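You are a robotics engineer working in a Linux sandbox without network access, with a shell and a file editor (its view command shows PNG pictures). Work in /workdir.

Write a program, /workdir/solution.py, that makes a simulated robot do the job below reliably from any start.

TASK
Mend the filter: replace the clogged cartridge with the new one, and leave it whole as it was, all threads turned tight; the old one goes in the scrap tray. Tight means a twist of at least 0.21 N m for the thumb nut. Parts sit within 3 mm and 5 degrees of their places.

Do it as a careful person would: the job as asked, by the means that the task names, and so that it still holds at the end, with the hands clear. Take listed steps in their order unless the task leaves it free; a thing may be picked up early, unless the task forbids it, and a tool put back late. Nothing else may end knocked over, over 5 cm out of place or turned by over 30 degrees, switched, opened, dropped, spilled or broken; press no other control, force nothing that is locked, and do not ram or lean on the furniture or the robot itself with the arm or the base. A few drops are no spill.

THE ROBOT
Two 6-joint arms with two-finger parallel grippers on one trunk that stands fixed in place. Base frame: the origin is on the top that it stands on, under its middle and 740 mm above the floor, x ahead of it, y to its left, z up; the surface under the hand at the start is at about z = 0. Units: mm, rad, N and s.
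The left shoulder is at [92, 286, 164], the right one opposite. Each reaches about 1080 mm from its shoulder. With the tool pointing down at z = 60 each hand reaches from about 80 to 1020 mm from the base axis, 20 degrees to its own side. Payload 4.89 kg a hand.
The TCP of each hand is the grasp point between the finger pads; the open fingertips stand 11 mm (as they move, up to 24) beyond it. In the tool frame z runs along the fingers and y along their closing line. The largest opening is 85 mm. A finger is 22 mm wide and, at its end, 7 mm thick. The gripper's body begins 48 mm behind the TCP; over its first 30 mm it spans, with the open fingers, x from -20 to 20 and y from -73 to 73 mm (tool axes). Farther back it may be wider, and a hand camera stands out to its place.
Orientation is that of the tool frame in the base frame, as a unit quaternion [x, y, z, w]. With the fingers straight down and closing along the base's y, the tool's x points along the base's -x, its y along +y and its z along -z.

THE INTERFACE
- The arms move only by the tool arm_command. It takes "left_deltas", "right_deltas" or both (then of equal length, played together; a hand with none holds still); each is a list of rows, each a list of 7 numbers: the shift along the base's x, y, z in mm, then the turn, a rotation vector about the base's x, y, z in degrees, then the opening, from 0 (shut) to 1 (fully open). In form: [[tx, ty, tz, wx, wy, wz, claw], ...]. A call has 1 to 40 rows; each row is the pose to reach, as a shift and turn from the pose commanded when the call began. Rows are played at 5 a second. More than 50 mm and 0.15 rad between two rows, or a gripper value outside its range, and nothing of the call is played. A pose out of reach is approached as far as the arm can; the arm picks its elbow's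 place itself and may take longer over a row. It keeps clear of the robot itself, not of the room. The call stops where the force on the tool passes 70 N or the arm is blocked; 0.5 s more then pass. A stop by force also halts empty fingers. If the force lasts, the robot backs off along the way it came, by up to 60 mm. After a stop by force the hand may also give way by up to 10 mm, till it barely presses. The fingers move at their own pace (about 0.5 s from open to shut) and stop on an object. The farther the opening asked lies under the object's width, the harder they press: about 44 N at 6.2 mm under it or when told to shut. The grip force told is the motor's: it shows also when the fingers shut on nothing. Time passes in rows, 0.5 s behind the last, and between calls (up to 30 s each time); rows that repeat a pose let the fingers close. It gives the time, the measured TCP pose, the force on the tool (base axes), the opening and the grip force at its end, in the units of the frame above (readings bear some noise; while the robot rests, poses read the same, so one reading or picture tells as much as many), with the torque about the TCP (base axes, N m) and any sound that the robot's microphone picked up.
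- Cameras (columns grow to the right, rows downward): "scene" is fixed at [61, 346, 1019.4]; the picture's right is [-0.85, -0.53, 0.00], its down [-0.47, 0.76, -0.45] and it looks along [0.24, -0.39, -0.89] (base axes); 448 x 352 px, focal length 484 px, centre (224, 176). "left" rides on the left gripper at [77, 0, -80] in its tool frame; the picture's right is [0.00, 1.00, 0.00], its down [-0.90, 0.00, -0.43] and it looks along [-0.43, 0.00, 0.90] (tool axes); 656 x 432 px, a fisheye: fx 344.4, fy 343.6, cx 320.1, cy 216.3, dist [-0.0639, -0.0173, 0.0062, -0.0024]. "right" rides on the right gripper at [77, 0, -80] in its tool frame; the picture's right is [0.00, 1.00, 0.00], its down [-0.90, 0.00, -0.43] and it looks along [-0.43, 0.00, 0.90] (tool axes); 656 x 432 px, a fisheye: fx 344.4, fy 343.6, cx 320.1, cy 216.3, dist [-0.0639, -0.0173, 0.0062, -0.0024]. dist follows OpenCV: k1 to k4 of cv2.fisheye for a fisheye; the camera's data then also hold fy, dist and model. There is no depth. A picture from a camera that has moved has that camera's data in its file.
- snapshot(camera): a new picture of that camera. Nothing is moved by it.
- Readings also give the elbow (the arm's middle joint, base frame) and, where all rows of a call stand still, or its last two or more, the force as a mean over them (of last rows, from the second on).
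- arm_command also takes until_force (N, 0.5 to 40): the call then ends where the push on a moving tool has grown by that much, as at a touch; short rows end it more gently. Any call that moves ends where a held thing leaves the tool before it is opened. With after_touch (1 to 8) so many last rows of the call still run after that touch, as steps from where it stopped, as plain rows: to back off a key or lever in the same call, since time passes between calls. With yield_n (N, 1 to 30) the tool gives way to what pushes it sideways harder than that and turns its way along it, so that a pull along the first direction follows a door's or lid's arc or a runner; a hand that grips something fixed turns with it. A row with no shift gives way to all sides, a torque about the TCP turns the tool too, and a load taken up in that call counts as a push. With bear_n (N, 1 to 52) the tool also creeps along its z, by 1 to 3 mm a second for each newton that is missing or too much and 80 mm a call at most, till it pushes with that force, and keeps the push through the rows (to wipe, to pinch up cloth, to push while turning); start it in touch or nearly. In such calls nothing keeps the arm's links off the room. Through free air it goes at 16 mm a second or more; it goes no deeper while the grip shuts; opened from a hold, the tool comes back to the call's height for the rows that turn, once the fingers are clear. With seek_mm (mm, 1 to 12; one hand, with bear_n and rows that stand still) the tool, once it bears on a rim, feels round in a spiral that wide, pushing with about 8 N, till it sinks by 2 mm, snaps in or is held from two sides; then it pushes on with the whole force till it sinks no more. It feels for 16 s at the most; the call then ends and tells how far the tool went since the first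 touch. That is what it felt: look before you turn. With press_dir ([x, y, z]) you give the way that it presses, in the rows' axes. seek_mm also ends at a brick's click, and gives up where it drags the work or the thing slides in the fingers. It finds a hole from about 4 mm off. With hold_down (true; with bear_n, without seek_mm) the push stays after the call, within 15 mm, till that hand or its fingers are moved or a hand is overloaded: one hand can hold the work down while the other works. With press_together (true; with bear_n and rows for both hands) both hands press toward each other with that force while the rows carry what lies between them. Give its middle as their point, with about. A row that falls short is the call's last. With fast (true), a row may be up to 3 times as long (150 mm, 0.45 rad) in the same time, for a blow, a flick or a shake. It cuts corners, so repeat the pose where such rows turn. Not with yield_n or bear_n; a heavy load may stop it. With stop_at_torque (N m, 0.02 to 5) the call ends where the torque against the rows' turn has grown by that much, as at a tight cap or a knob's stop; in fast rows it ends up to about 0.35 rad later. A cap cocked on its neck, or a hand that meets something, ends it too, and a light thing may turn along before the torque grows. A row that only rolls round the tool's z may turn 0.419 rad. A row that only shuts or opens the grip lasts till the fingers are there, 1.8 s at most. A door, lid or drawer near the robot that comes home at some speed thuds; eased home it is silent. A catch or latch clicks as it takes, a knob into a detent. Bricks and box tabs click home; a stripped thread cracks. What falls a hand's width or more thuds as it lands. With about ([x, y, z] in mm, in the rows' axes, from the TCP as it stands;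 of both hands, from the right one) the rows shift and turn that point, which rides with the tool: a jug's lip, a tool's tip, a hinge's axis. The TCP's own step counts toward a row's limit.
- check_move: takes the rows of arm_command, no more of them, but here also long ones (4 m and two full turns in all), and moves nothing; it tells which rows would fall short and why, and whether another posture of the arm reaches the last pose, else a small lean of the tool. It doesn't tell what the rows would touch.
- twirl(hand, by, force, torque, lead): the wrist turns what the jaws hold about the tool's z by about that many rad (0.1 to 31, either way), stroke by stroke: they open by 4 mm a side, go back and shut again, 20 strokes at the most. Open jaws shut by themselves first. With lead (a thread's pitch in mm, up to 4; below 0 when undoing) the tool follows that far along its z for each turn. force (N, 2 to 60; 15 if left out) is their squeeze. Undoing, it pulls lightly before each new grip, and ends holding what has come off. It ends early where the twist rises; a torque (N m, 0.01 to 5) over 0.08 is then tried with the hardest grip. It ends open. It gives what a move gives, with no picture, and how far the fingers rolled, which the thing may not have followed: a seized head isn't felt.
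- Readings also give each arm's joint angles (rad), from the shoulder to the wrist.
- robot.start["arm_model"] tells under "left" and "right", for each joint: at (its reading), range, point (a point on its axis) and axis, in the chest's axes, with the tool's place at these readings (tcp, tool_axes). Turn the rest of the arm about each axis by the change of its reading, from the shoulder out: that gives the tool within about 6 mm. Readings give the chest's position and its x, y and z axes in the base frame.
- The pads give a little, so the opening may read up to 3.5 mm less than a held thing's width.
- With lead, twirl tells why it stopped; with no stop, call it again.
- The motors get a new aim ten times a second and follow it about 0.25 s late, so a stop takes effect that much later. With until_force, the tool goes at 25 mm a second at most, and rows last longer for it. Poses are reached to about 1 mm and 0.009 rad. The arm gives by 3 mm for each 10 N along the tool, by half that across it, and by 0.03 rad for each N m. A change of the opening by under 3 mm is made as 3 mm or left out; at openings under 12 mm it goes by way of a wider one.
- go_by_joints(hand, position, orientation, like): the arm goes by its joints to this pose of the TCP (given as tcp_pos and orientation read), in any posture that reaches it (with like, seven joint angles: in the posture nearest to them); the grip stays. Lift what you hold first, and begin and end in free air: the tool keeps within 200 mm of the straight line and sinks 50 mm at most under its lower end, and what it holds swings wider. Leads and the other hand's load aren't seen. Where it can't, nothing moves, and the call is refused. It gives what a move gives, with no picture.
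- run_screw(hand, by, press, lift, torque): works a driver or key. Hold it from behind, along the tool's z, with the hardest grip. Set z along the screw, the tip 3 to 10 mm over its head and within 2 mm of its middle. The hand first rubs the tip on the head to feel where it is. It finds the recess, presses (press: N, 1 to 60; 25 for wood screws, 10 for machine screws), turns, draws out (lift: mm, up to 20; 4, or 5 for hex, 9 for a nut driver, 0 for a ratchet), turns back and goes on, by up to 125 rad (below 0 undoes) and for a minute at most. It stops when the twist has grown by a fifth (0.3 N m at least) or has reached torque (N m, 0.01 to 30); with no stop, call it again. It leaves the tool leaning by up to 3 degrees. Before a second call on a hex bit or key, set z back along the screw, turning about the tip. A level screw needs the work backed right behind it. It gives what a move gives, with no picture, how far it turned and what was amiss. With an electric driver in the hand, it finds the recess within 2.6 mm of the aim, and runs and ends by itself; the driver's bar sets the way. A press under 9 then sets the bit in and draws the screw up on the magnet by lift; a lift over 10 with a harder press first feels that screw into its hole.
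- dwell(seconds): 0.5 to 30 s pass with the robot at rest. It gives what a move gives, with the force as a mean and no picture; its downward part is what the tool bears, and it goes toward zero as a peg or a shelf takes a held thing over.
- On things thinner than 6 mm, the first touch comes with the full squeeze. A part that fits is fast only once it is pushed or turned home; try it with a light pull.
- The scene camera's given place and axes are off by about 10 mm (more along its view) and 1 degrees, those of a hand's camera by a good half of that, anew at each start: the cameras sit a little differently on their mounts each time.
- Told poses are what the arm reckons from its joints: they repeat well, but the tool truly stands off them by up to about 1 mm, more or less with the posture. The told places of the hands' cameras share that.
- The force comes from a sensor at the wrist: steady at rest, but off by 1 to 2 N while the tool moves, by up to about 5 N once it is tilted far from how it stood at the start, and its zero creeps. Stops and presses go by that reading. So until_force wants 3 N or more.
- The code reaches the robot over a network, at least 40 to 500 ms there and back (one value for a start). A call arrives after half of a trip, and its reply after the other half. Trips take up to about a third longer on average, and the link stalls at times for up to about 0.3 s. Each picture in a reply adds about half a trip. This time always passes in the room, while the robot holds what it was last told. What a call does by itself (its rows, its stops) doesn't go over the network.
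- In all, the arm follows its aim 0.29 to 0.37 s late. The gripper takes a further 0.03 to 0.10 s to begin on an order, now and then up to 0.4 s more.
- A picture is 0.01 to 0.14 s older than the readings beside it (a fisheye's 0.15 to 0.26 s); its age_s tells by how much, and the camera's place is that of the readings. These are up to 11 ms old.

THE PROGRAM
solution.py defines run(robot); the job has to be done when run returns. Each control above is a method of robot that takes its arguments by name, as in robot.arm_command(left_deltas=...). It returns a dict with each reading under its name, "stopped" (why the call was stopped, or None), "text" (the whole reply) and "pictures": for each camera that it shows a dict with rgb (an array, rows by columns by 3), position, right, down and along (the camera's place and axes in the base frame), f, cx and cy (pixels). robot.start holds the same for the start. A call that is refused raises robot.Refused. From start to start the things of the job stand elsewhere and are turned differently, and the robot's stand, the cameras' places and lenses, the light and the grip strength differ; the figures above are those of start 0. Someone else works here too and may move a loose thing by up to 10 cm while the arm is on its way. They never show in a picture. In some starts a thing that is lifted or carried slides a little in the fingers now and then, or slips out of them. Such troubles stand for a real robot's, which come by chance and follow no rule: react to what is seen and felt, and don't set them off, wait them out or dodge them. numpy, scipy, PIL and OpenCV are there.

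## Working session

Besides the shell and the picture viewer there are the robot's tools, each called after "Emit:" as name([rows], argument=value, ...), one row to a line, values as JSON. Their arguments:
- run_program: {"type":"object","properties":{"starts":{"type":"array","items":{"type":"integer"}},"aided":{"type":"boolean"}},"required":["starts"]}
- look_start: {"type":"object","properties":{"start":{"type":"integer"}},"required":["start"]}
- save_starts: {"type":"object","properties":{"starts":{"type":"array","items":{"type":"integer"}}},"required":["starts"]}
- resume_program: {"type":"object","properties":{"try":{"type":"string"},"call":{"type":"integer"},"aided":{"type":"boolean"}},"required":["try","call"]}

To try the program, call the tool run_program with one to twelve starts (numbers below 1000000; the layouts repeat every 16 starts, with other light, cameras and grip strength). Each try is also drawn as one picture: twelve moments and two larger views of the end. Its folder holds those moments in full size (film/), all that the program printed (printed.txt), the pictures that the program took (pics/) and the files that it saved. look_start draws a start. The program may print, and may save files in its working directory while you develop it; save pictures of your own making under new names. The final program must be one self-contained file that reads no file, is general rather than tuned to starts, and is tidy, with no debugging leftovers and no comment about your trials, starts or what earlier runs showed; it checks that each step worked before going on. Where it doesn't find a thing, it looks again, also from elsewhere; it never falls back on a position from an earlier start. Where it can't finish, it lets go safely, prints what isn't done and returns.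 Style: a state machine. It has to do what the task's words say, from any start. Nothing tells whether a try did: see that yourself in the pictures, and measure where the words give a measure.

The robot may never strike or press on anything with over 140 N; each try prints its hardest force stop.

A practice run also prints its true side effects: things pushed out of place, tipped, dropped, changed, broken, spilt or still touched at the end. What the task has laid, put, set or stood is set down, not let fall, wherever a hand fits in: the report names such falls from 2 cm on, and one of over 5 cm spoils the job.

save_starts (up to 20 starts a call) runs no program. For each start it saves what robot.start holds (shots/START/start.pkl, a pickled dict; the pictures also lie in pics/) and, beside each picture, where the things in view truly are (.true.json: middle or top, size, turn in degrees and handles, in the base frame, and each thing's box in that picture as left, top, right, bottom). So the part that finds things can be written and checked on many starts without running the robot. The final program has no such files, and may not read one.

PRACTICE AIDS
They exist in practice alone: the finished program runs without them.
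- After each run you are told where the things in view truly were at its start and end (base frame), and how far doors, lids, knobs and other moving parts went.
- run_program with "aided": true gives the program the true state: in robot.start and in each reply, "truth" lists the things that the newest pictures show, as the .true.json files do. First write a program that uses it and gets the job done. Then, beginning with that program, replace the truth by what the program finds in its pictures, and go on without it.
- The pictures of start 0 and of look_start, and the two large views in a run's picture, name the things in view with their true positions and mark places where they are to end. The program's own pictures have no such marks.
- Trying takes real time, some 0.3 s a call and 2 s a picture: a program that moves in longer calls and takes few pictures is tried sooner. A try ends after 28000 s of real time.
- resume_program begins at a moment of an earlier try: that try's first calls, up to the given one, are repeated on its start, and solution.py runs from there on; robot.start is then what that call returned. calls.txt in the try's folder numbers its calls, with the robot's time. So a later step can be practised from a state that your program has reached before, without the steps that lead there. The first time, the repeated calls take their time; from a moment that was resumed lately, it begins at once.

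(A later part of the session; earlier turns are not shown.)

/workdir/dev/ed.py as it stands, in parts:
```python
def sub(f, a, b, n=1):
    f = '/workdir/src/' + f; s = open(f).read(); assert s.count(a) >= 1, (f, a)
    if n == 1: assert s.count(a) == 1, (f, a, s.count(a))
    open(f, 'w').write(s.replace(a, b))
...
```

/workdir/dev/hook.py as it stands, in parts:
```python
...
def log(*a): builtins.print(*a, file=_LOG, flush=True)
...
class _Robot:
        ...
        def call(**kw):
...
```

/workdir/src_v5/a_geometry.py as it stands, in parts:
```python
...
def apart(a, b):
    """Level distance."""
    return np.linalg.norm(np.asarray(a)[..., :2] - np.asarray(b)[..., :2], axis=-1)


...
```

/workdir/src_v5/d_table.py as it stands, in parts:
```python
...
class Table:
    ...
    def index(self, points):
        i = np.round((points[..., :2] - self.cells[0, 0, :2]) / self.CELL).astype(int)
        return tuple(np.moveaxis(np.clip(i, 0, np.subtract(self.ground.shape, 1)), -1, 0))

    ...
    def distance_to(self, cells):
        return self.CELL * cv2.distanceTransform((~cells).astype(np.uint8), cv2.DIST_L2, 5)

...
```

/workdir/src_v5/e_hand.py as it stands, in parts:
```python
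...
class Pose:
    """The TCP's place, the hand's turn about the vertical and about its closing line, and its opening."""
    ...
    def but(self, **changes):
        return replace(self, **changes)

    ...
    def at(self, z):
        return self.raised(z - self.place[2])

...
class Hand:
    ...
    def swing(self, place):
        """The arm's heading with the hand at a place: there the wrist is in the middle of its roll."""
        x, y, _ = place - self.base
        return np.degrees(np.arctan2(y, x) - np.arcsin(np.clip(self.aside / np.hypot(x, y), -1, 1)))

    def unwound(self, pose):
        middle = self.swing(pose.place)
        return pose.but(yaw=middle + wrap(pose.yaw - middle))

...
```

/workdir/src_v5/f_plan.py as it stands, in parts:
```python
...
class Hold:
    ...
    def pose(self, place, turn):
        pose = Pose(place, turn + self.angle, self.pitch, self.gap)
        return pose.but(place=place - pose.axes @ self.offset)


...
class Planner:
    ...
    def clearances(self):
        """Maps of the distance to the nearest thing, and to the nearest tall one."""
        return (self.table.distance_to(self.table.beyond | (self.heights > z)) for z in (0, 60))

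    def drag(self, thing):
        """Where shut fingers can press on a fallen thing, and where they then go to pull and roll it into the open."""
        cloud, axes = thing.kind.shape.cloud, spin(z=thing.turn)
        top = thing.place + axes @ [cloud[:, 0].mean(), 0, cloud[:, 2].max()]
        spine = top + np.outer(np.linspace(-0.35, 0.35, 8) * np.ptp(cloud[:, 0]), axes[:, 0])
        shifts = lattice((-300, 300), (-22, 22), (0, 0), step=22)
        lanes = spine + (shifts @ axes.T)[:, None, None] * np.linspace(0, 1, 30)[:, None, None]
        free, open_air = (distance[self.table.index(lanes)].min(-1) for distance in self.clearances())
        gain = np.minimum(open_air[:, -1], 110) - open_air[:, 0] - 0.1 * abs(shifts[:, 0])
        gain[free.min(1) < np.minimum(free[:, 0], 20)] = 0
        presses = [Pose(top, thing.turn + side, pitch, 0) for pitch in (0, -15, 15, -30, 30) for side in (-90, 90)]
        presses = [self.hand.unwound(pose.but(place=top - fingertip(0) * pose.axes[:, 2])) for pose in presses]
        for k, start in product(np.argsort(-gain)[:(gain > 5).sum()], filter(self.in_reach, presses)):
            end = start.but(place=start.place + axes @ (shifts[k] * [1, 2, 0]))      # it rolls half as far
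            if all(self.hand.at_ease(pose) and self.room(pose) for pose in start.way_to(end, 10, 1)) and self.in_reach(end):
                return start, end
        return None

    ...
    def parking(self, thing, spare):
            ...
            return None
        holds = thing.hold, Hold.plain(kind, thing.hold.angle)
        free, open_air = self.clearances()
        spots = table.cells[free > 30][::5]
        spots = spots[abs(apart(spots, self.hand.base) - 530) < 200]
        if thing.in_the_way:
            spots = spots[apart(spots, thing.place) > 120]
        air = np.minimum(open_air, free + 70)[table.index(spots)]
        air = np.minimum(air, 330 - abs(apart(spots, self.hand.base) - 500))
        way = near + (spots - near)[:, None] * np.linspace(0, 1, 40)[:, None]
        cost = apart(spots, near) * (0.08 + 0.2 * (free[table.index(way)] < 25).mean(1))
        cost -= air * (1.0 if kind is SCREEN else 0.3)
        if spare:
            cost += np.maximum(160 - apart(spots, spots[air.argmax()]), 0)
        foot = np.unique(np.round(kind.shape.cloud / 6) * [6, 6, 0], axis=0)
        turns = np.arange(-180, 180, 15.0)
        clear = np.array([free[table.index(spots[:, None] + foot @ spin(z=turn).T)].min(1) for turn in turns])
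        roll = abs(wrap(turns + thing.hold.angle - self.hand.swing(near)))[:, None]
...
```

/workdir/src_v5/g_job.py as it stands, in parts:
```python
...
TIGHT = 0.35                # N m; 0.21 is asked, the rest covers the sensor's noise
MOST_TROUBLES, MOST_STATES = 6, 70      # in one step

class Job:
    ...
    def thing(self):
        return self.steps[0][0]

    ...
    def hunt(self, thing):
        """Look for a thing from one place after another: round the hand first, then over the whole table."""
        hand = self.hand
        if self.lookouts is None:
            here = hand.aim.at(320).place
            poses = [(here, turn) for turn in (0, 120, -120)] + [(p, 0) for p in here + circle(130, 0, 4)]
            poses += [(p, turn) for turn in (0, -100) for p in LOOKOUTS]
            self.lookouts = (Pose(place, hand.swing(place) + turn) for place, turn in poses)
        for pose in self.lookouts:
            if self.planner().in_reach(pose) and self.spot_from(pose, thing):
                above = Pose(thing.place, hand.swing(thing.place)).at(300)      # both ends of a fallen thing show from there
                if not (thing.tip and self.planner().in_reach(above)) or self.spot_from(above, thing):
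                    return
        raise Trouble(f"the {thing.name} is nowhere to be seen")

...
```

Emit:
run_program(starts=[2,6,8,11,12,14], aided=true)

```text
start 2: the program ran to its end; ended at 999 s after 501 calls; force stops 0; side effects: none; picture: runs/034_start2/film.png
truly, at the start (base frame, mm): new cartridge middle [169.0, -31.0, 40.0], turned 118.0 degrees; blue filter bell middle [310.0, 95.0, 98.0], turned -90.0 degrees; yellow yoke middle [310.0, 95.0, 179.0], turned -90.0 degrees; thumb nut middle [310.0, 157.0, 191.0], turned -90.0 degrees; thumb nut middle [310.0, 33.0, 191.0], turned -90.0 degrees; scrap tray top [369.0, -100.0, 4.0], turned -108.0 degrees; filter leaflet middle [562.0, 9.0, 133.0], turned -89.0 degrees; green bottle middle [335.0, -370.0, 64.0], turned -87.0 degrees; scrap tray middle [369.0, -100.0, 15.0], turned -108.0 degrees
truly, at the end (base frame, mm): new cartridge middle [310.0, 95.0, 64.0], turned 74.0 degrees; red end cap middle [310.0, 94.0, 115.0], turned -124.0 degrees; steel screen middle [388.0, 332.0, 62.0], turned 57.0 degrees; blue filter bell middle [644.0, 393.0, 74.0], turned -150.0 degrees; yellow yoke middle [128.0, 92.0, 6.0], turned -105.0 degrees; thumb nut middle [544.0, 356.0, 7.0], turned -106.0 degrees; thumb nut middle [221.0, -136.0, 7.0], turned -112.0 degrees; clogged cartridge middle [371.0, -99.0, 44.0], turned -90.0 degrees; scrap tray top [369.0, -100.0, 4.0], turned -108.0 degrees; red bottle middle [330.0, -460.0, 64.0], turned -84.0 degrees; green bottle middle [335.0, -370.0, 64.0], turned -87.0 degrees; filter leaflet middle [564.0, 8.0, 133.0], turned -89.0 degrees; blue bottle middle [235.0, -460.0, 64.0], turned -94.0 degrees; yellow bottle middle [240.0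, -370.0, 64.0], turned -99.0 degrees; bottle leaflet middle [579.0, -705.0, 133.0], turned -90.0 degrees
INJECT new cartridge [169. -32. 292.] TRUE [213.0, -37.0] z0.0 tilt 0 yaw 74.0
INJECT end cap [336. 196. 245.] TRUE [325.0, 234.0] z0.0 tilt 0 yaw -154.0
INJECT screen [379. 322. 348.] TRUE [461.0, 280.0] z-12.0 tilt 90 yaw -118.0
.. screen grip -> LOCATE
INJECT screen [431. 273. 348.] TRUE [407.0, 148.0] z-4.0 tilt 90 yaw -147.0
T screen SEAT search the screen is nowhere to be seen [ 371. -130.  380.]
.. screen drag -> SEARCH
Stopped: no headway with the screen.

start 6: the program ran to its end; ended at 1417 s after 599 calls; force stops 0; side effects: none; picture: runs/034_start6/film.png
truly, at the start (base frame, mm): new cartridge middle [426.0, -29.0, 40.0], turned -171.0 degrees; blue filter bell middle [310.0, 95.0, 98.0], turned -90.0 degrees; yellow yoke middle [310.0, 95.0, 179.0], turned -90.0 degrees; thumb nut middle [310.0, 157.0, 191.0], turned -90.0 degrees; thumb nut middle [310.0, 33.0, 191.0], turned -90.0 degrees; scrap tray top [343.0, -162.0, 4.0], turned -54.0 degrees; filter leaflet middle [606.0, 172.0, 133.0], turned -93.0 degrees; scrap tray middle [343.0, -162.0, 15.0], turned -54.0 degrees
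truly, at the end (base frame, mm): blue filter bell middle [311.0, 96.0, 98.0], turned 150.0 degrees; yellow yoke middle [311.0, 95.0, 178.0], turned -90.0 degrees; thumb nut middle [310.0, 157.0, 191.0], turned -126.0 degrees; thumb nut middle [310.0, 33.0, 191.0], turned -136.0 degrees; clogged cartridge middle [343.0, -162.0, 44.0], turned -90.0 degrees; scrap tray top [343.0, -162.0, 4.0], turned -54.0 degrees; red bottle middle [330.0, -460.0, 64.0], turned -84.0 degrees; green bottle middle [335.0, -370.0, 64.0], turned -87.0 degrees; blue bottle middle [235.0, -460.0, 64.0], turned -94.0 degrees; yellow bottle middle [240.0, -370.0, 64.0], turned -99.0 degrees; bottle leaflet middle [579.0, -705.0, 133.0], turned -90.0 degrees; filter leaflet middle [608.0, 171.0, 133.0], turned -93.0 degrees
INJECT new cartridge [401.  -2. 292.] TRUE [391.0, -40.0] z0.0 tilt 0 yaw -148.0
INJECT end cap [436. 216. 245.] TRUE [451.0, 237.0] z0.0 tilt 0 yaw -121.0
INJECT screen [372. 308. 348.] TRUE [414.0, 167.0] z-9.0 tilt 90 yaw 57.0
INJECT screen [373. 297. 348.] TRUE [377.0, 415.0] z-5.0 tilt 90 yaw 178.0
.. screen grip -> LOCATE
The filter is mended.

start 8: the program ran to its end; ended at 1047 s after 769 calls; force stops 0; side effects: none; picture: runs/034_start8/film.png
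truly, at the start (base frame, mm): new cartridge middle [252.0, -48.0, 40.0], turned -117.0 degrees; blue filter bell middle [310.0, 95.0, 98.0], turned -90.0 degrees; yellow yoke middle [310.0, 95.0, 179.0], turned -90.0 degrees; thumb nut middle [310.0, 157.0, 191.0], turned -90.0 degrees; thumb nut middle [310.0, 33.0, 191.0], turned -90.0 degrees; scrap tray top [389.0, -220.0, 4.0], turned -98.0 degrees; filter leaflet middle [561.0, 119.0, 133.0], turned -100.0 degrees; scrap tray middle [389.0, -220.0, 15.0], turned -98.0 degrees; green bottle middle [335.0, -370.0, 64.0], turned -87.0 degrees
truly, at the end (base frame, mm): new cartridge middle [310.0, 95.0, 64.0], turned 83.0 degrees; red end cap middle [311.0, 94.0, 115.0], turned 105.0 degrees; steel screen middle [221.0, -204.0, 31.0], turned 36.0 degrees; blue filter bell middle [465.0, 420.0, 74.0], turned -150.0 degrees; yellow yoke middle [137.0, -52.0, 6.0], turned -120.0 degrees; thumb nut middle [152.0, 92.0, 7.0], turned -107.0 degrees; thumb nut middle [356.0, -64.0, 7.0], turned -82.0 degrees; clogged cartridge middle [388.0, -219.0, 44.0], turned -90.0 degrees; scrap tray top [389.0, -220.0, 4.0], turned -98.0 degrees; yellow bottle middle [240.0, -370.0, 64.0], turned -99.0 degrees; green bottle middle [335.0, -370.0, 64.0], turned -87.0 degrees; scrap tray middle [389.0, -220.0, 15.0], turned -98.0 degrees; blue bottle middle [235.0, -460.0, 64.0], turned -94.0 degrees; red bottle middle [330.0, -460.0, 64.0], turned -84.0 degrees; bottle leaflet middle [579.0, -705.0, 133.0], turned -90.0 degrees
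INJECT new cartridge [272.   2. 292.] TRUE [272.0, -62.0] z0.0 tilt 90 yaw -180.0
INJECT end cap [ 256. -156.  245.] TRUE [257.0, -156.0] z0.0 tilt 0 yaw 165.0
INJECT screen [363. 276. 348.] TRUE [348.0, 395.0] z-12.0 tilt 90 yaw -172.0
INJECT screen [ 201. -177.  348.] TRUE [270.0, -271.0] z-12.0 tilt 90 yaw 36.0
.. screen drag -> SEARCH
T screen SEAT search the screen is nowhere to be seen [ 228. -216.  300.]
Stopped: no headway with the screen.

start 11: the program ran to its end; ended at 835 s after 525 calls; force stops 0; side effects: none; picture: runs/034_start11/film.png
truly, at the start (base frame, mm): new cartridge middle [206.0, 249.0, 40.0], turned -80.0 degrees; blue filter bell middle [310.0, 95.0, 98.0], turned -90.0 degrees; yellow yoke middle [310.0, 95.0, 179.0], turned -90.0 degrees; thumb nut middle [310.0, 157.0, 191.0], turned -90.0 degrees; thumb nut middle [310.0, 33.0, 191.0], turned -90.0 degrees; scrap tray top [331.0, -115.0, 4.0], turned -77.0 degrees; filter leaflet middle [604.0, 167.0, 133.0], turned -98.0 degrees
truly, at the end (base frame, mm): new cartridge middle [456.0, 404.0, 25.0], turned 150.0 degrees; red end cap middle [436.0, 204.0, 11.0], turned -150.0 degrees; steel screen middle [377.0, 309.0, 62.0], turned -180.0 degrees; blue filter bell middle [493.0, -152.0, 74.0], turned -150.0 degrees; yellow yoke middle [132.0, -32.0, 6.0], turned 45.0 degrees; thumb nut middle [152.0, 88.0, 7.0], turned -107.0 degrees; thumb nut middle [192.0, -72.0, 7.0], turned -113.0 degrees; clogged cartridge middle [330.0, -114.0, 44.0], turned -90.0 degrees; scrap tray top [331.0, -115.0, 4.0], turned -77.0 degrees; filter leaflet middle [604.0, 167.0, 133.0], turned -98.0 degrees; red bottle middle [330.0, -460.0, 64.0], turned -84.0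 degrees; green bottle middle [335.0, -370.0, 64.0], turned -87.0 degrees; blue bottle middle [235.0, -460.0, 64.0], turned -94.0 degrees; yellow bottle middle [240.0, -370.0, 64.0], turned -99.0 degrees; bottle leaflet middle [579.0, -705.0, 133.0], turned -90.0 degrees
INJECT new cartridge [206. 249. 292.] TRUE [242.0, 316.0] z-8.0 tilt 90 yaw -26.0
.. new cartridge drag -> SEARCH
.. new cartridge drag -> SEARCH
.. new cartridge drag -> SEARCH
T new cartridge SEAT search the new cartridge is nowhere to be seen [ 370. -130.  380.]
Stopped: no headway with the new cartridge.

start 12: the program ran to its end; ended at 1900 s after 914 calls; force stops 0; side effects: none; picture: runs/034_start12/film.png
truly, at the start (base frame, mm): new cartridge middle [122.0, 5.0, 40.0], turned -131.0 degrees; blue filter bell middle [310.0, 95.0, 98.0], turned -90.0 degrees; yellow yoke middle [310.0, 95.0, 179.0], turned -90.0 degrees; thumb nut middle [310.0, 157.0, 191.0], turned -90.0 degrees; thumb nut middle [310.0, 33.0, 191.0], turned -90.0 degrees; scrap tray top [330.0, -140.0, 4.0], turned -165.0 degrees; filter leaflet middle [548.0, -34.0, 133.0], turned -83.0 degrees; scrap tray middle [330.0, -140.0, 15.0], turned -165.0 degrees
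truly, at the end (base frame, mm): blue filter bell middle [310.0, 95.0, 98.0], turned -78.0 degrees; yellow yoke middle [311.0, 96.0, 178.0], turned -90.0 degrees; thumb nut middle [310.0, 157.0, 191.0], turned -127.0 degrees; thumb nut middle [310.0, 33.0, 191.0], turned -132.0 degrees; clogged cartridge middle [328.0, -140.0, 44.0], turned -90.0 degrees; scrap tray top [330.0, -140.0, 4.0], turned -165.0 degrees; red bottle middle [330.0, -460.0, 64.0], turned -84.0 degrees; green bottle middle [335.0, -370.0, 64.0], turned -87.0 degrees; blue bottle middle [235.0, -460.0, 64.0], turned -94.0 degrees; filter leaflet middle [547.0, -34.0, 133.0], turned -83.0 degrees; yellow bottle middle [240.0, -370.0, 64.0], turned -99.0 degrees; bottle leaflet middle [579.0, -705.0, 133.0], turned -90.0 degrees
INJECT new cartridge [157.  21. 292.] TRUE [223.0, 53.0] z-5.0 tilt 86 yaw 133.0
.. new cartridge drag -> SEARCH
.. new cartridge drag -> SEARCH
.. new cartridge drag -> SEARCH
.. new cartridge drag -> SEARCH
INJECT end cap [496. 264. 245.] TRUE [530.0, 268.0] z0.0 tilt 180 yaw 146.0
INJECT screen [388. 328. 348.] TRUE [529.0, 253.0] z-5.0 tilt 90 yaw 41.0
T screen SEAT locate the hand met something on its way to the screen [540. 243. 170.]
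INJECT screen [393. 327. 348.] TRUE [287.0, 439.0] z-5.0 tilt 90 yaw 44.0
INJECT bell [191. 100. 367.] TRUE [181.0, -68.0] z-14.0 tilt 90 yaw 123.0
The filter is mended.

start 14: the program ran to its end; ended at 1051 s after 555 calls; force stops 0; side effects: none; picture: runs/034_start14/film.png
truly, at the start (base frame, mm): new cartridge middle [177.0, 188.0, 40.0], turned 142.0 degrees; blue filter bell middle [310.0, 145.0, 98.0], turned -90.0 degrees; yellow yoke middle [310.0, 145.0, 179.0], turned -90.0 degrees; thumb nut middle [310.0, 207.0, 191.0], turned -90.0 degrees; thumb nut middle [310.0, 83.0, 191.0], turned -90.0 degrees; scrap tray top [384.0, -22.0, 4.0], turned -84.0 degrees; green bottle middle [335.0, -320.0, 64.0], turned -87.0 degrees; red bottle middle [330.0, -410.0, 64.0], turned -84.0 degrees; filter leaflet middle [595.0, 111.0, 133.0], turned -92.0 degrees
truly, at the end (base frame, mm): new cartridge middle [190.0, 322.0, 26.0], turned -45.0 degrees; red end cap middle [179.0, 17.0, 11.0], turned 165.0 degrees; steel screen middle [220.0, -96.0, 62.0], turned -180.0 degrees; blue filter bell middle [559.0, 378.0, 74.0], turned -151.0 degrees; yellow yoke middle [364.0, 292.0, 6.0], turned 0.0 degrees; thumb nut middle [388.0, 380.0, 7.0], turned -105.0 degrees; thumb nut middle [112.0, 88.0, 7.0], turned -165.0 degrees; clogged cartridge middle [386.0, -23.0, 44.0], turned -75.0 degrees; scrap tray top [384.0, -22.0, 4.0], turned -84.0 degrees; scrap tray middle [384.0, -22.0, 15.0], turned -84.0 degrees; filter leaflet middle [595.0, 111.0, 133.0], turned -92.0 degrees; red bottle middle [330.0, -410.0, 64.0], turned -84.0 degrees; green bottle middle [335.0, -320.0, 64.0], turned -87.0 degrees; bottle leaflet middle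 [579.0, -655.0, 133.0], turned -90.0 degrees; blue bottle middle [235.0, -410.0, 64.0], turned -94.0 degrees; yellow bottle middle [240.0, -320.0, 64.0], turned -99.0 degrees
T bell TABLE put_down SLIP [ 300. -184.  294.]
.. bell grip -> LOCATE
T bell TABLE put_down SLIP [500. 428. 233.]
.. bell grip -> LOCATE
INJECT new cartridge [211. 178. 292.] TRUE [190.0, 322.0] z-6.0 tilt 90 yaw -45.0
T new cartridge SEAT search the new cartridge is nowhere to be seen [ 370. -130.  380.]
T new cartridge SEAT search the new cartridge is nowhere to be seen [ 371. -130.  380.]
T new cartridge SEAT search the new cartridge is nowhere to be seen [ 370. -130.  380.]
Stopped: no headway with the new cartridge.
```

```bash
cd /workdir; cat > dev/last.sh <<'E'
#!/bin/bash
tac /workdir/runs/$1/log.txt | awk '{print} /INJECT/{exit}' | tac | grep -v '^   call.*Mz \S*  TRUE' | awk '/check:/{c++; last=$0; next} {if(c){print "   checks", c, substr(last,index(last,"(row"),90); c=0}; print}' | sed -e 's/np.float64//g; s/array//g; s/  */ /g; s/ t=[0-9.]*//; s/\/SEAT//' | cut -c1-${4:-150} | sed -n $2,$3p
E
chmod +x dev/last.sh; echo == 2; dev/last.sh 034_start2 4 16; echo == 11; dev/last.sh 034_start11 4 32; echo == 14; dev/last.sh 034_start14 4 16
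```

```text
== 2
SEARCH screen call=363 aim=[431.4 273.4 348. ] yaw=134 pitch=-12 place=[459.9 315.3 0. ] tip=0.0 turn=150
 spot#366 screen True [416.9 136.5 0. ] tip 90 turn 305 TRUE [407.0, 148.0] z-4.0 tilt 90 yaw -147.0
 spot#369 screen True [415.5 135.8 0. ] tip 90 turn 303 TRUE [407.0, 148.0] z-4.0 tilt 90 yaw -147.0
LOCATE screen call=369 aim=[416.9 136.5 300. ] yaw=-21 pitch=0 place=[415.5 135.8 0. ] tip=90 turn=303
DRAG screen call=369 aim=[416.9 136.5 300. ] yaw=-21 pitch=0 place=[415.5 135.8 0. ] tip=90 turn=303
MAKE_ROOM screen call=370 aim=[416.9 136.5 300. ] yaw=-21 pitch=0 place=[415.5 135.8 0. ] tip=90 turn=303
SEARCH screen call=370 aim=[416.9 136.5 300. ] yaw=-21 pitch=0 place=[415.5 135.8 0. ] tip=90 turn=303
 spot#373 screen True [414.8 136.4 0. ] tip 90 turn 302 TRUE [407.0, 148.0] z-4.0 tilt 90 yaw -147.0
 spot#376 screen True [415.2 136. 0. ] tip 90 turn 303 TRUE [407.0, 148.0] z-4.0 tilt 90 yaw -147.0
LOCATE screen call=376 aim=[414.8 136.4 300. ] yaw=-21 pitch=0 place=[415.2 136. 0. ] tip=90 turn=303
DRAG screen call=376 aim=[414.8 136.4 300. ] yaw=-21 pitch=0 place=[415.2 136. 0. ] tip=90 turn=303
MAKE_ROOM screen call=377 aim=[414.8 136.4 300. ] yaw=-21 pitch=0 place=[415.2 136. 0. ] tip=90 turn=303
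SEARCH screen call=377 aim=[414.8 136.4 300. ] yaw=-21 pitch=0 place=[415.2 136. 0. ] tip=90 turn=303
== 11
SEARCH new cartridge call=209 aim=[206.1 249.3 292. ] yaw=36 pitch=11 place=[206.1 249.3 0. ] tip=0.0 turn=45
 spot#212 new cartridge True [242.8 315.7 0. ] tip 90 turn 63 TRUE [242.0, 316.0] z-8.0 tilt 90 yaw -26.0
 spot#215 new cartridge True [242.6 316. 0. ] tip 90 turn 64 TRUE [242.0, 316.0] z-8.0 tilt 90 yaw -26.0
LOCATE new cartridge call=215 aim=[242.8 315.7 300. ] yaw=10 pitch=0 place=[242.6 316. 0. ] tip=90 turn=64
 checks 15 (row 7: the arm would meet the robot's body; short by 59.0 mm and 0.0 rad; another posture
DRAG new cartridge call=230 aim=[242.8 315.7 300. ] yaw=10 pitch=0 place=[242.6 316. 0. ] tip=90 turn=64
 checks 3 (row 5: the arm can't take that pose from this posture; short by 4.0 mm and 0.052 rad;
 call 242 t 489.9 tcp [247.4, 312.8, 74.8] open 0.0 F [0.3, 0.4, 0.3] Mz 0.01 stopped in row 3 (left hand): the force on the tool changed by as much a
SEARCH new cartridge call=243 aim=[208.7 332.9 75.5] yaw=-26 pitch=-15 place=[242.6 316. 0. ] tip=90 turn=64
 spot#247 new cartridge True [217.3 334.8 0. ] tip 90 turn 63 TRUE [215.0, 330.0] z-11.0 tilt 90 yaw 154.0
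 spot#250 new cartridge False [217.3 334.8 0. ] tip 90 turn 63 TRUE [215.0, 330.0] z-11.0 tilt 90 yaw 154.0
 spot#253 new cartridge False [217.3 334.8 0. ] tip 90 turn 63 TRUE [215.0, 330.0] z-11.0 tilt 90 yaw 154.0
 spot#256 new cartridge True [215.5 330.9 0. ] tip 90 turn 64 TRUE [215.0, 330.0] z-11.0 tilt 90 yaw 154.0
 spot#259 new cartridge True [214.7 329.5 0. ] tip 90 turn 63 TRUE [215.0, 330.0] z-11.0 tilt 90 yaw 154.0
LOCATE new cartridge call=259 aim=[215.5 330.9 300. ] yaw=19 pitch=0 place=[214.7 329.5 0. ] tip=90 turn=63
 checks 8 (row 6: the arm would meet the robot's body; short by 31.0 mm and 0.14 rad; no clear postu
DRAG new cartridge call=267 aim=[215.5 330.9 300. ] yaw=19 pitch=0 place=[214.7 329.5 0. ] tip=90 turn=63
 checks 2 (row 6: the arm can't take that pose from this posture; short by 10.0 mm and 0.279 rad; no
 call 276 t 540.0 tcp [220.6, 326.5, 75.4] open 0.0 F [0.6, 0.3, 1.3] Mz 0.0 stopped in row 3 (left hand): the force on the tool changed by as much as
SEARCH new cartridge call=277 aim=[250.1 287.5 62.4] yaw=-26 pitch=-15 place=[214.7 329.5 0. ] tip=90 turn=63
 spot#281 new cartridge True [210.5 325.1 0. ] tip 90 turn 63 TRUE [211.0, 325.0] z-6.0 tilt 90 yaw 154.0
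 spot#284 new cartridge False [210.5 325.1 0. ] tip 90 turn 63 TRUE [211.0, 325.0] z-6.0 tilt 90 yaw 154.0
 spot#287 new cartridge True [209.9 325.8 0. ] tip 90 turn 63 TRUE [211.0, 325.0] z-6.0 tilt 90 yaw 154.0
 spot#290 new cartridge True [212.7 329.4 0. ] tip 90 turn 63 TRUE [211.0, 325.0] z-6.0 tilt 90 yaw 154.0
LOCATE new cartridge call=290 aim=[209.9 325.8 300. ] yaw=17 pitch=0 place=[212.7 329.4 0. ] tip=90 turn=63
 checks 7 (row 6: the arm would meet the robot's body; short by 31.0 mm and 0.14 rad; no clear postu
DRAG new cartridge call=297 aim=[209.9 325.8 300. ] yaw=17 pitch=0 place=[212.7 329.4 0. ] tip=90 turn=63
 checks 2 (row 6: the arm can't take that pose from this posture; short by 11.0 mm and 0.297 rad; no
 call 306 t 579.1 tcp [219.4, 327.1, 74.5] open 0.0 F [0.7, 0.1, 1.4] Mz 0.0 stopped in row 3 (left hand): the force on the tool changed by as much as
== 14
SEARCH new cartridge call=314 aim=[211. 177.5 292. ] yaw=68 pitch=18 place=[177.1 188.6 0. ] tip=0.0 turn=45
 spot#317 new cartridge True [190.3 322.2 0. ] tip 90 turn 45 TRUE [190.0, 322.0] z-6.0 tilt 90 yaw -45.0
 spot#320 new cartridge False [190.3 322.2 0. ] tip 90 turn 45 TRUE [190.0, 322.0] z-6.0 tilt 90 yaw -45.0
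 spot#323 new cartridge True [190.3 322.7 0. ] tip 90 turn 45 TRUE [190.0, 322.0] z-6.0 tilt 90 yaw -45.0
 spot#326 new cartridge False [190.3 322.7 0. ] tip 90 turn 45 TRUE [190.0, 322.0] z-6.0 tilt 90 yaw -45.0
 spot#329 new cartridge True [189.3 321.8 0. ] tip 90 turn 45 TRUE [190.0, 322.0] z-6.0 tilt 90 yaw -45.0
 spot#332 new cartridge False [189.3 321.8 0. ] tip 90 turn 45 TRUE [190.0, 322.0] z-6.0 tilt 90 yaw -45.0
 spot#335 new cartridge False [189.3 321.8 0. ] tip 90 turn 45 TRUE [190.0, 322.0] z-6.0 tilt 90 yaw -45.0
 spot#338 new cartridge True [190.4 322.8 0. ] tip 90 turn 45 TRUE [190.0, 322.0] z-6.0 tilt 90 yaw -45.0
 spot#341 new cartridge False [190.4 322.8 0. ] tip 90 turn 45 TRUE [190.0, 322.0] z-6.0 tilt 90 yaw -45.0
 spot#344 new cartridge True [190.5 322.1 0. ] tip 90 turn 44 TRUE [190.0, 322.0] z-6.0 tilt 90 yaw -45.0
 spot#347 new cartridge False [190.5 322.1 0. ] tip 90 turn 44 TRUE [190.0, 322.0] z-6.0 tilt 90 yaw -45.0
 spot#350 new cartridge False [190.5 322.1 0. ] tip 90 turn 44 TRUE [190.0, 322.0] z-6.0 tilt 90 yaw -45.0
```

```bash
cd /workdir && python3 - <<'E'
import sys; sys.path.insert(0,'dev')
from ed import *
sub('f_plan.py', '''        """Maps of the distance to the nearest thing, and to the nearest tall one."""
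        return (self.table.distance_to(self.table.beyond | (self.heights > z)) for z in (0, 60))
''', '''        """Maps of the distance to the nearest thing, and to the nearest tall one or the end of the easy reach."""
        free, open_air = (self.table.distance_to(self.table.beyond | (self.heights > z)) for z in (0, 60))
        return free, np.minimum(open_air, 330 - abs(apart(self.table.cells, self.hand.base) - 510))
''')
sub('f_plan.py', '''        air = np.minimum(air, 330 - abs(apart(spots, self.hand.base) - 500))
''', '')
sub('f_plan.py', "(-22, 22), (0, 0), step=22)", "(-16, 16), (0, 0), step=16)")
sub('f_plan.py', "np.minimum(free[:, 0], 20)", "np.minimum(free[:, 0], 14)")
sub('f_plan.py', '''        for k, start in product(np.argsort(-gain)[:(gain > 5).sum()], filter(self.in_reach, presses)):
            end = start.but(place=start.place + axes @ (shifts[k] * [1, 2, 0]))      # it rolls half as far
''', '''        for k, press in product(np.argsort(-gain)[:(gain > 4).sum()], filter(self.in_reach, presses)):
            # across its axis it rolls, so there the fingers have to go twice as far
            start, end = (press.but(place=press.place + axes @ (shifts[k] * s)) for s in ([0, -0.5, 0], [1, 1.5, 0]))
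''')
sub('g_job.py', "above = Pose(thing.place, hand.swing(thing.place)).at(300)      # both ends of a fallen thing show from there",
 "above = hand.unwound(pose.but(place=thing.place).at(300))       # both ends of a fallen thing show from there")
sub('g_job.py', "MOST_TROUBLES, MOST_STATES = 6, 70", "MOST_TROUBLES, MOST_STATES = 6, 120")
E
dev/last.sh 034_start8 4 22; dev/last.sh 034_start11 32 60 | tail -22; dev/build.sh dev
```

```text
SEARCH screen call=378 aim=[ 200.6 -176.6 348. ] yaw=-47 pitch=3 place=[ 200.6 -176.6 0. ] tip=0.0 turn=-90
 spot#381 screen True [ 277.9 -283.5 0. ] tip 90 turn -55 TRUE [270.0, -271.0] z-12.0 tilt 90 yaw 36.0
 spot#384 screen True [ 278.3 -283.4 0. ] tip 90 turn -54 TRUE [270.0, -271.0] z-12.0 tilt 90 yaw 36.0
LOCATE screen call=384 aim=[ 277.9 -283.5 300. ] yaw=-62 pitch=0 place=[ 278.3 -283.4 0. ] tip=90 turn=-54
 checks 3 (row 5: the arm would meet the other arm; short by 45.0 mm and 0.0 rad; another posture of
DRAG screen call=387 aim=[ 277.9 -283.5 300. ] yaw=-62 pitch=0 place=[ 278.3 -283.4 0. ] tip=90 turn=-54
 checks 5 (row 9: the arm would meet the other arm; short by 51.0 mm and 0.0 rad; another posture of
 call 401 t 799.3 tcp [272.1, -264.0, 85.6] open 0.0 F [0.1, 0.6, 1.4] Mz 0.03 stopped in row 4 (left hand): the force on the tool changed by as much 
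SEARCH screen call=402 aim=[ 222.7 -195.9 85.6] yaw=-144 pitch=15 place=[ 278.3 -283.4 0. ] tip=90 turn=-54
 spot#406 screen True [ 229.5 -216.3 0. ] tip 90 turn -54 TRUE [221.0, -204.0] z-12.0 tilt 90 yaw 36.0
 spot#409 screen True [ 229.4 -216.4 0. ] tip 90 turn -54 TRUE [221.0, -204.0] z-12.0 tilt 90 yaw 36.0
LOCATE screen call=409 aim=[ 229.5 -216.3 300. ] yaw=-63 pitch=0 place=[ 229.4 -216.4 0. ] tip=90 turn=-54
 checks 6 (row 5: the arm would meet the other arm; short by 56.0 mm and 0.0 rad; another posture of
DRAG screen call=415 aim=[ 229.5 -216.3 300. ] yaw=-63 pitch=0 place=[ 229.4 -216.4 0. ] tip=90 turn=-54
 checks 7 (row 6: the arm would meet the other arm; short by 6.0 mm and 0.157 rad; no clear posture 
MAKE_ROOM screen call=425 aim=[ 229.5 -216.3 300. ] yaw=-63 pitch=0 place=[ 229.4 -216.4 0. ] tip=90 turn=-54
SEARCH screen call=425 aim=[ 229.5 -216.3 300. ] yaw=-63 pitch=0 place=[ 229.4 -216.4 0. ] tip=90 turn=-54
 spot#428 screen True [ 229. -215.6 0. ] tip 90 turn -54 TRUE [221.0, -204.0] z-12.0 tilt 90 yaw 36.0
 spot#431 screen True [ 229.4 -216.3 0. ] tip 90 turn -53 TRUE [221.0, -204.0] z-12.0 tilt 90 yaw 36.0
 spot#326 new cartridge True [211.5 317.2 0. ] tip 90 turn 58 TRUE [210.0, 318.0] z-7.0 tilt 90 yaw -26.0
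LOCATE new cartridge call=326 aim=[209.2 317. 300. ] yaw=13 pitch=0 place=[211.5 317.2 0. ] tip=90 turn=58
 checks 10 (row 6: the arm would meet the robot's body; short by 40.0 mm and 0.192 rad; no clear post
DRAG new cartridge call=336 aim=[209.2 317. 300. ] yaw=13 pitch=0 place=[211.5 317.2 0. ] tip=90 turn=58
 checks 2 (row 6: the arm can't take that pose from this posture; short by 5.0 mm and 0.122 rad; no 
MAKE_ROOM new cartridge call=342 aim=[209.2 317. 300. ] yaw=13 pitch=0 place=[211.5 317.2 0. ] tip=90 turn=58
SEARCH new cartridge call=342 aim=[209.2 317. 300. ] yaw=13 pitch=0 place=[211.5 317.2 0. ] tip=90 turn=58
 spot#345 new cartridge False [211.5 317.2 0. ] tip 90 turn 58 TRUE [210.0, 318.0] z-7.0 tilt 90 yaw -26.0
 spot#348 new cartridge False [211.5 317.2 0. ] tip 90 turn 58 TRUE [210.0, 318.0] z-7.0 tilt 90 yaw -26.0
 spot#351 new cartridge False [211.5 317.2 0. ] tip 90 turn 58 TRUE [210.0, 318.0] z-7.0 tilt 90 yaw -26.0
 spot#354 new cartridge True [210.1 316.5 0. ] tip 90 turn 63 TRUE [210.0, 318.0] z-7.0 tilt 90 yaw -26.0
 spot#357 new cartridge True [221. 311.7 0. ] tip 90 turn 64 TRUE [210.0, 318.0] z-7.0 tilt 90 yaw -26.0
LOCATE new cartridge call=357 aim=[210.1 316.5 300. ] yaw=13 pitch=0 place=[221. 311.7 0. ] tip=90 turn=64
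 checks 10 (row 6: the arm would meet the robot's body; short by 45.0 mm and 0.209 rad; no clear post
DRAG new cartridge call=367 aim=[210.1 316.5 300. ] yaw=13 pitch=0 place=[221. 311.7 0. ] tip=90 turn=64
 checks 3 (row 6: the arm would meet the robot's body; short by 11.0 mm and 0.314 rad; no clear post
MAKE_ROOM new cartridge call=374 aim=[210.1 316.5 300. ] yaw=13 pitch=0 place=[221. 311.7 0. ] tip=90 turn=64
SEARCH new cartridge call=374 aim=[210.1 316.5 300. ] yaw=13 pitch=0 place=[221. 311.7 0. ] tip=90 turn=64
 spot#377 new cartridge True [210.4 317.5 0. ] tip 90 turn 63 TRUE [210.0, 318.0] z-7.0 tilt 90 yaw -26.0
 spot#380 new cartridge True [218.3 313.5 0. ] tip 90 turn 64 TRUE [210.0, 318.0] z-7.0 tilt 90 yaw -26.0
LOCATE new cartridge call=380 aim=[210.4 317.5 300. ] yaw=13 pitch=0 place=[218.3 313.5 0. ] tip=90 turn=64
 checks 8 (row 6: the arm would meet the robot's body; short by 33.0 mm and 0.157 rad; no clear post
1540 solution.py
```

```bash
cd /workdir; wc -l src/*.py; cat dev/build.sh; cd dev; timeout 250 python3 t17.py 2>&1 | tail -15; timeout 250 python3 t21.py 2>&1 | tail -15
```

```text
  129 src/a_geometry.py
   76 src/b_things.py
  254 src/c_vision.py
   59 src/d_table.py
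  147 src/e_hand.py
  244 src/f_plan.py
  558 src/g_job.py
 1467 total
#!/bin/bash
cd /workdir
if [ "$1" = final ]; then cat src/[a-z]_*.py > solution.py; else cat src/[a-z]_*.py dev/hook.py $2 > solution.py; fi
python3 -c "import ast;ast.parse(open('solution.py').read())" && wc -l solution.py
start1 12 [368. 296.]; start2 12 [384. 336.]; start3 12 [400. 316.]; start4 12 [372. 308.]; start5 12 [ 400. -196.]; start6 12 [372. 308.]; start6 12 [372. 312.]; start7 12 [384. 332.]; start8 12 [360. 272.]; start9 11 [164. -64.]; start10 12 [400. 328.]; start11 12 [376. 320.]; start12 12 [424. 332.]; start13 12 [400. 328.]; start14 12 [220. -56.]; start15 10 [ 372. -172.]; Counter({'ok': 189, 'bad': 3})
Counter({'grasp': 172, 'drag': 21, 0: 15, 'off': 9, 'bad': 5, 1: 4, 'maxtime': 2, 2: 2})
```

```bash
cd /workdir; cat src/a_geometry.py src/b_things.py
```

```text
"""Mend the water filter: strip it, scrap the clogged cartridge, and rebuild it round the new one.

The left hand does the work and looks through its own camera. Lengths are in mm, angles in
degrees, and the place of a thing is the middle of its foot in the base frame.
"""
from collections import deque
from copy import copy
from dataclasses import dataclass, replace
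from enum import Enum, auto
from functools import cache
from itertools import product

import cv2
import numpy as np
from scipy.spatial.transform import Rotation

UP = np.array([0.0, 0.0, 1.0])


# ---------------------------------------------------------------------------- geometry

def unit(v):
    return v / np.maximum(np.linalg.norm(v, axis=-1, keepdims=True), 1e-9)


def spin(x=0.0, y=0.0, z=0.0):
    return Rotation.from_rotvec([x, y, z], degrees=True).as_matrix()


def heading(axes):
    """The turn about the vertical, read off the y axis."""
    return float(np.degrees(np.arctan2(-axes[0, 1], axes[1, 1])))


def lean(axes):
    return float(np.degrees(np.arccos(min(axes[2, 2], 1.0))))


def wrap(angle, period=360.0):
    return (angle + period / 2) % period - period / 2


def apart(a, b):
    """Level distance."""
    return np.linalg.norm(np.asarray(a)[..., :2] - np.asarray(b)[..., :2], axis=-1)


def lattice(*spans, step):
    """Points that fill a rectangle or a box, its faces included."""
    ticks = [np.linspace(a, b, int(np.ceil(abs(b - a) / step)) + 1) for a, b in spans]
    return np.stack(np.meshgrid(*ticks, indexing="ij"), -1).reshape(-1, len(spans))


def circle(radius, z, count, y=0.0):
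    a = np.linspace(0, 2 * np.pi, count, endpoint=False)
    return np.column_stack([radius * np.cos(a), y + radius * np.sin(a), np.full(count, float(z))])


def disc(radius, z):
    points = lattice((-radius, radius), (-radius, radius), (z, z), step=12)
    return np.vstack([points[apart(points, UP) < radius], circle(radius, z, int(radius))])


class Shape:
    """A solid in its own frame.

    drums: (y, radius, bottom, top); boxes: (half x, half y, bottom, top);
    rings: (y, radius, z), the rims of holes and chamfers; wall: the thickness of boxes that are open on top.
    """

    def __init__(self, drums=(), boxes=(), rings=(), wall=np.inf):
        self.drums, self.boxes, self.rings = drums, boxes, rings
        pieces = []
        for a, b, low, high in boxes:
            box = lattice((-a, a), (-b, b), (low, high), step=4)
            pieces.append(box[(abs(box[:, :2]) > (a - wall, b - wall)).any(1) | (box[:, 2] == low)])
        for y, radius, low, high in drums:
            pieces += [circle(r, z, int(1.6 * r) + 1, y) for r in np.arange(radius, 0, -4)
                       for z in np.linspace(low, high, 2 if r < radius else int((high - low) / 4) + 2)]
        self.cloud = np.vstack(pieces)
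        self.origin, self.axes = np.zeros(3), np.eye(3)

    def tipped(self, tip, waist):
        """The solid tipped about y, resting on z = 0 with its axis' point at the waist over the origin."""
        shape = copy(self)
        shape.axes = spin(y=tip)
        shape.origin = -np.array([waist * shape.axes[0, 2], 0, (self.cloud @ shape.axes[2]).min()])
        shape.cloud = shape.origin + self.cloud @ shape.axes.T
        return shape

    def holds(self, points):
        x, y, z = np.moveaxis(points, -1, 0)
        inside = np.zeros(x.shape, bool)
        for c, radius, low, high in self.drums:
            inside |= (np.hypot(x, y - c) < radius - 0.1) & (z > low + 0.1) & (z < high - 0.1)
        for a, b, low, high in self.boxes:
            inside |= (abs(x) < a - 0.1) & (abs(y) < b - 0.1) & (z > low + 0.1) & (z < high - 0.1)
        return inside

    def edges(self, eye, step=2.0):
        """Points on the edges and outlines that show from eye, with their directions."""
        rings, lines, eye = list(self.rings), [], (eye - self.origin) @ self.axes
        for y, radius, low, high in self.drums:
            rings += [(y, radius, low), (y, radius, high)]
            away = np.hypot(eye[0], eye[1] - y)
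            if away > radius:
                for side in (-1, 1):
                    a = np.arctan2(eye[1] - y, eye[0]) + side * np.arccos(radius / away)
                    at = radius * np.cos(a), y + radius * np.sin(a)
                    lines.append(((*at, low), (*at, high), 2 * step))
        for a, b, low, high in self.boxes:
            for z in (low, high):
                corners = [(a, b, z), (-a, b, z), (-a, -b, z), (a, -b, z)]
                lines += [(corners[k - 1], corners[k], step) for k in range(4)]
        points, directions = [], []
        for y, radius, z in rings:
            points.append(circle(radius, z, max(16, int(2 * np.pi * radius / step)), y))
            directions.append(unit(np.cross(UP, points[-1] - [0, y, z])))
        for start, end, spacing in lines:
            run = np.subtract(end, start)
            count = max(1, int(np.linalg.norm(run) / spacing))
            points.append(start + np.outer((np.arange(count) + 0.5) / count, run))
            directions.append(np.tile(unit(run), (count, 1)))
        points, directions = np.vstack(points), np.vstack(directions)
        rays = points[:, None] + unit(eye - points)[:, None] * np.geomspace(0.5, 220, 48)[:, None]
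        shown = ~self.holds(rays).any(1)
        return self.origin + points[shown] @ self.axes.T, directions[shown] @ self.axes.T


# ---------------------------------------------------------------------------- the things

def fingertip(opening):
    """How far the fingertips stand beyond the TCP."""
    return float(np.interp(opening, [20, 28, 40, 52, 70, 85], [24.4, 24.0, 22.9, 20.9, 16.5, 11.4]))


@dataclass(frozen=True, eq=False)
class Kind:
    """What a thing looks like and how it is held."""
    shape: Shape
    tint: tuple             # log red/green and log blue/green against the table's wood
    spread: tuple           # how far the tint may stray
    spots: np.ndarray       # points that show the tint from above
    period: float = 0.0     # the turn after which it looks the same; 0 if it is round
    width: float = 0.0      # between the pads
    grip: float = 0.0       # the TCP's height over the foot
    gap: float = 0.0        # the opening to come down with
    rests: tuple = ()       # how far it may be tipped after a fall
    waist: tuple = ()       # the height and the width at which it is taken then
    flank: tuple = ()       # the tint and spread that it shows then, if they differ
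    tip: float = 0.0

    @property
    def round(self):
        return not self.period

    @property
    def pads(self):
        """How far the part of the pads that grips lies beyond the TCP."""
        return fingertip(self.width) - 12


@cache
def tipped(kind, tip):
    """A kind of thing as it lies after a fall; its top points along x."""
    if not tip:
        return kind
    height, width = kind.waist
    shape = kind.shape.tipped(tip, height)
    cloud = shape.cloud[(abs(shape.cloud[:, 1]) < 0.3 * width) & (shape.cloud[:, 2] > 0.7 * shape.cloud[:, 2].max())]
    spots = 0.8 * cloud[::len(cloud) // 16] + 0.2 * cloud.mean(0)
    period = 0 if tip == 180 else 180 if np.isclose(2 * height, kind.shape.cloud[:, 2].max()) else 360
    grip = (shape.origin + height * shape.axes[:, 2])[2] + fingertip(width) - 12
    return Kind(shape, *(kind.flank or (kind.tint, kind.spread)), spots, period, width, grip, min(width + 22, 85), tip=tip)


STUD_Y = 62.0
STUD_TOP = 199.0
YOKE_SPOTS = lattice((-7, 7), (-42, 42), (12, 12), step=14)
GREY = (-0.175, 0.34), (0.07, 0.10)
CARTRIDGE = Shape(drums=[(0, 26, 0, 80)], rings=[(0, 6.9, 80), (0, 6.9, 0)])

NUT = Kind(Shape(drums=[(0, 13.1, 0, 13)], rings=[(0, 2.8, 13), (0, 3.2, 0)]), (0.04, -0.40), (0.08, 0.13),
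           circle(8, 13, 10), width=27.5, grip=25.5, gap=46, rests=(90,), waist=(6.5, 27.5),
           flank=((0.04, -0.40), (0.10, 0.17)))
YOKE = Kind(Shape(boxes=[(12, 76, 0, 12)], rings=[(STUD_Y, 3.5, 12), (-STUD_Y, 3.5, 12)]), (0.08, -0.74), (0.10, 0.22),
            YOKE_SPOTS, period=180, width=24, grip=25, gap=46)
BELL = Kind(Shape(drums=[(0, 38.8, 1, 126.5), (0, 15.6, 128, 147.7)]), (-0.45, 0.73), (0.20, 0.20),
            circle(28, 128, 12), width=32, grip=154, gap=56, rests=(90,), waist=(108, 77))
SCREEN = Kind(Shape(drums=[(0, 30.9, 0, 105), (0, 8.4, 107, 122)]), *GREY,
              circle(22, 107, 12), width=18, grip=134, gap=44, rests=(90,), waist=(76, 61))
CAP = Kind(Shape(drums=[(0, 24, 1, 5.2), (0, 10.7, 5.2, 20.1)]), (0.82, 0.24), (0.25, 0.15),
           circle(17, 5, 12), width=22, grip=32, gap=46, rests=(132, 180), waist=(3, 47))
NEW = Kind(CARTRIDGE, *GREY, circle(17, 80, 12), width=51, grip=78, gap=74, rests=(90,), waist=(40, 51))
CLOGGED = replace(NEW, tint=(0.14, -0.10), spread=(0.06, 0.09), flank=((0.25, -0.05), (0.15, 0.2)))
TRAY = Kind(Shape(boxes=[(63, 53, 3, 30)], wall=6),
            *GREY, lattice((-45, 45), (-36, 36), (15, 15), step=24), period=180)
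FILTER = Kind(Shape(drums=[(STUD_Y, 13.5, 185, 197.1), (-STUD_Y, 13.5, 185, 197.1), (0, 39, 28, 149.8)],
                    boxes=[(12, 75.8, 173, 185), (54.8, 79.6, 0, 5)],
                    rings=[(STUD_Y, 2.95, 197.1), (-STUD_Y, 2.95, 197.1)]),
              YOKE.tint, YOKE.spread, YOKE_SPOTS + 173 * UP, period=180)
FRAME = Shape(drums=[(STUD_Y, 7, 0, STUD_TOP), (-STUD_Y, 7, 0, STUD_TOP), (0, 6, 0, 113), (0, 46, 0, 32)],
              boxes=[(55, 80, 0, 6), (85, 40, 0, 24)])
```

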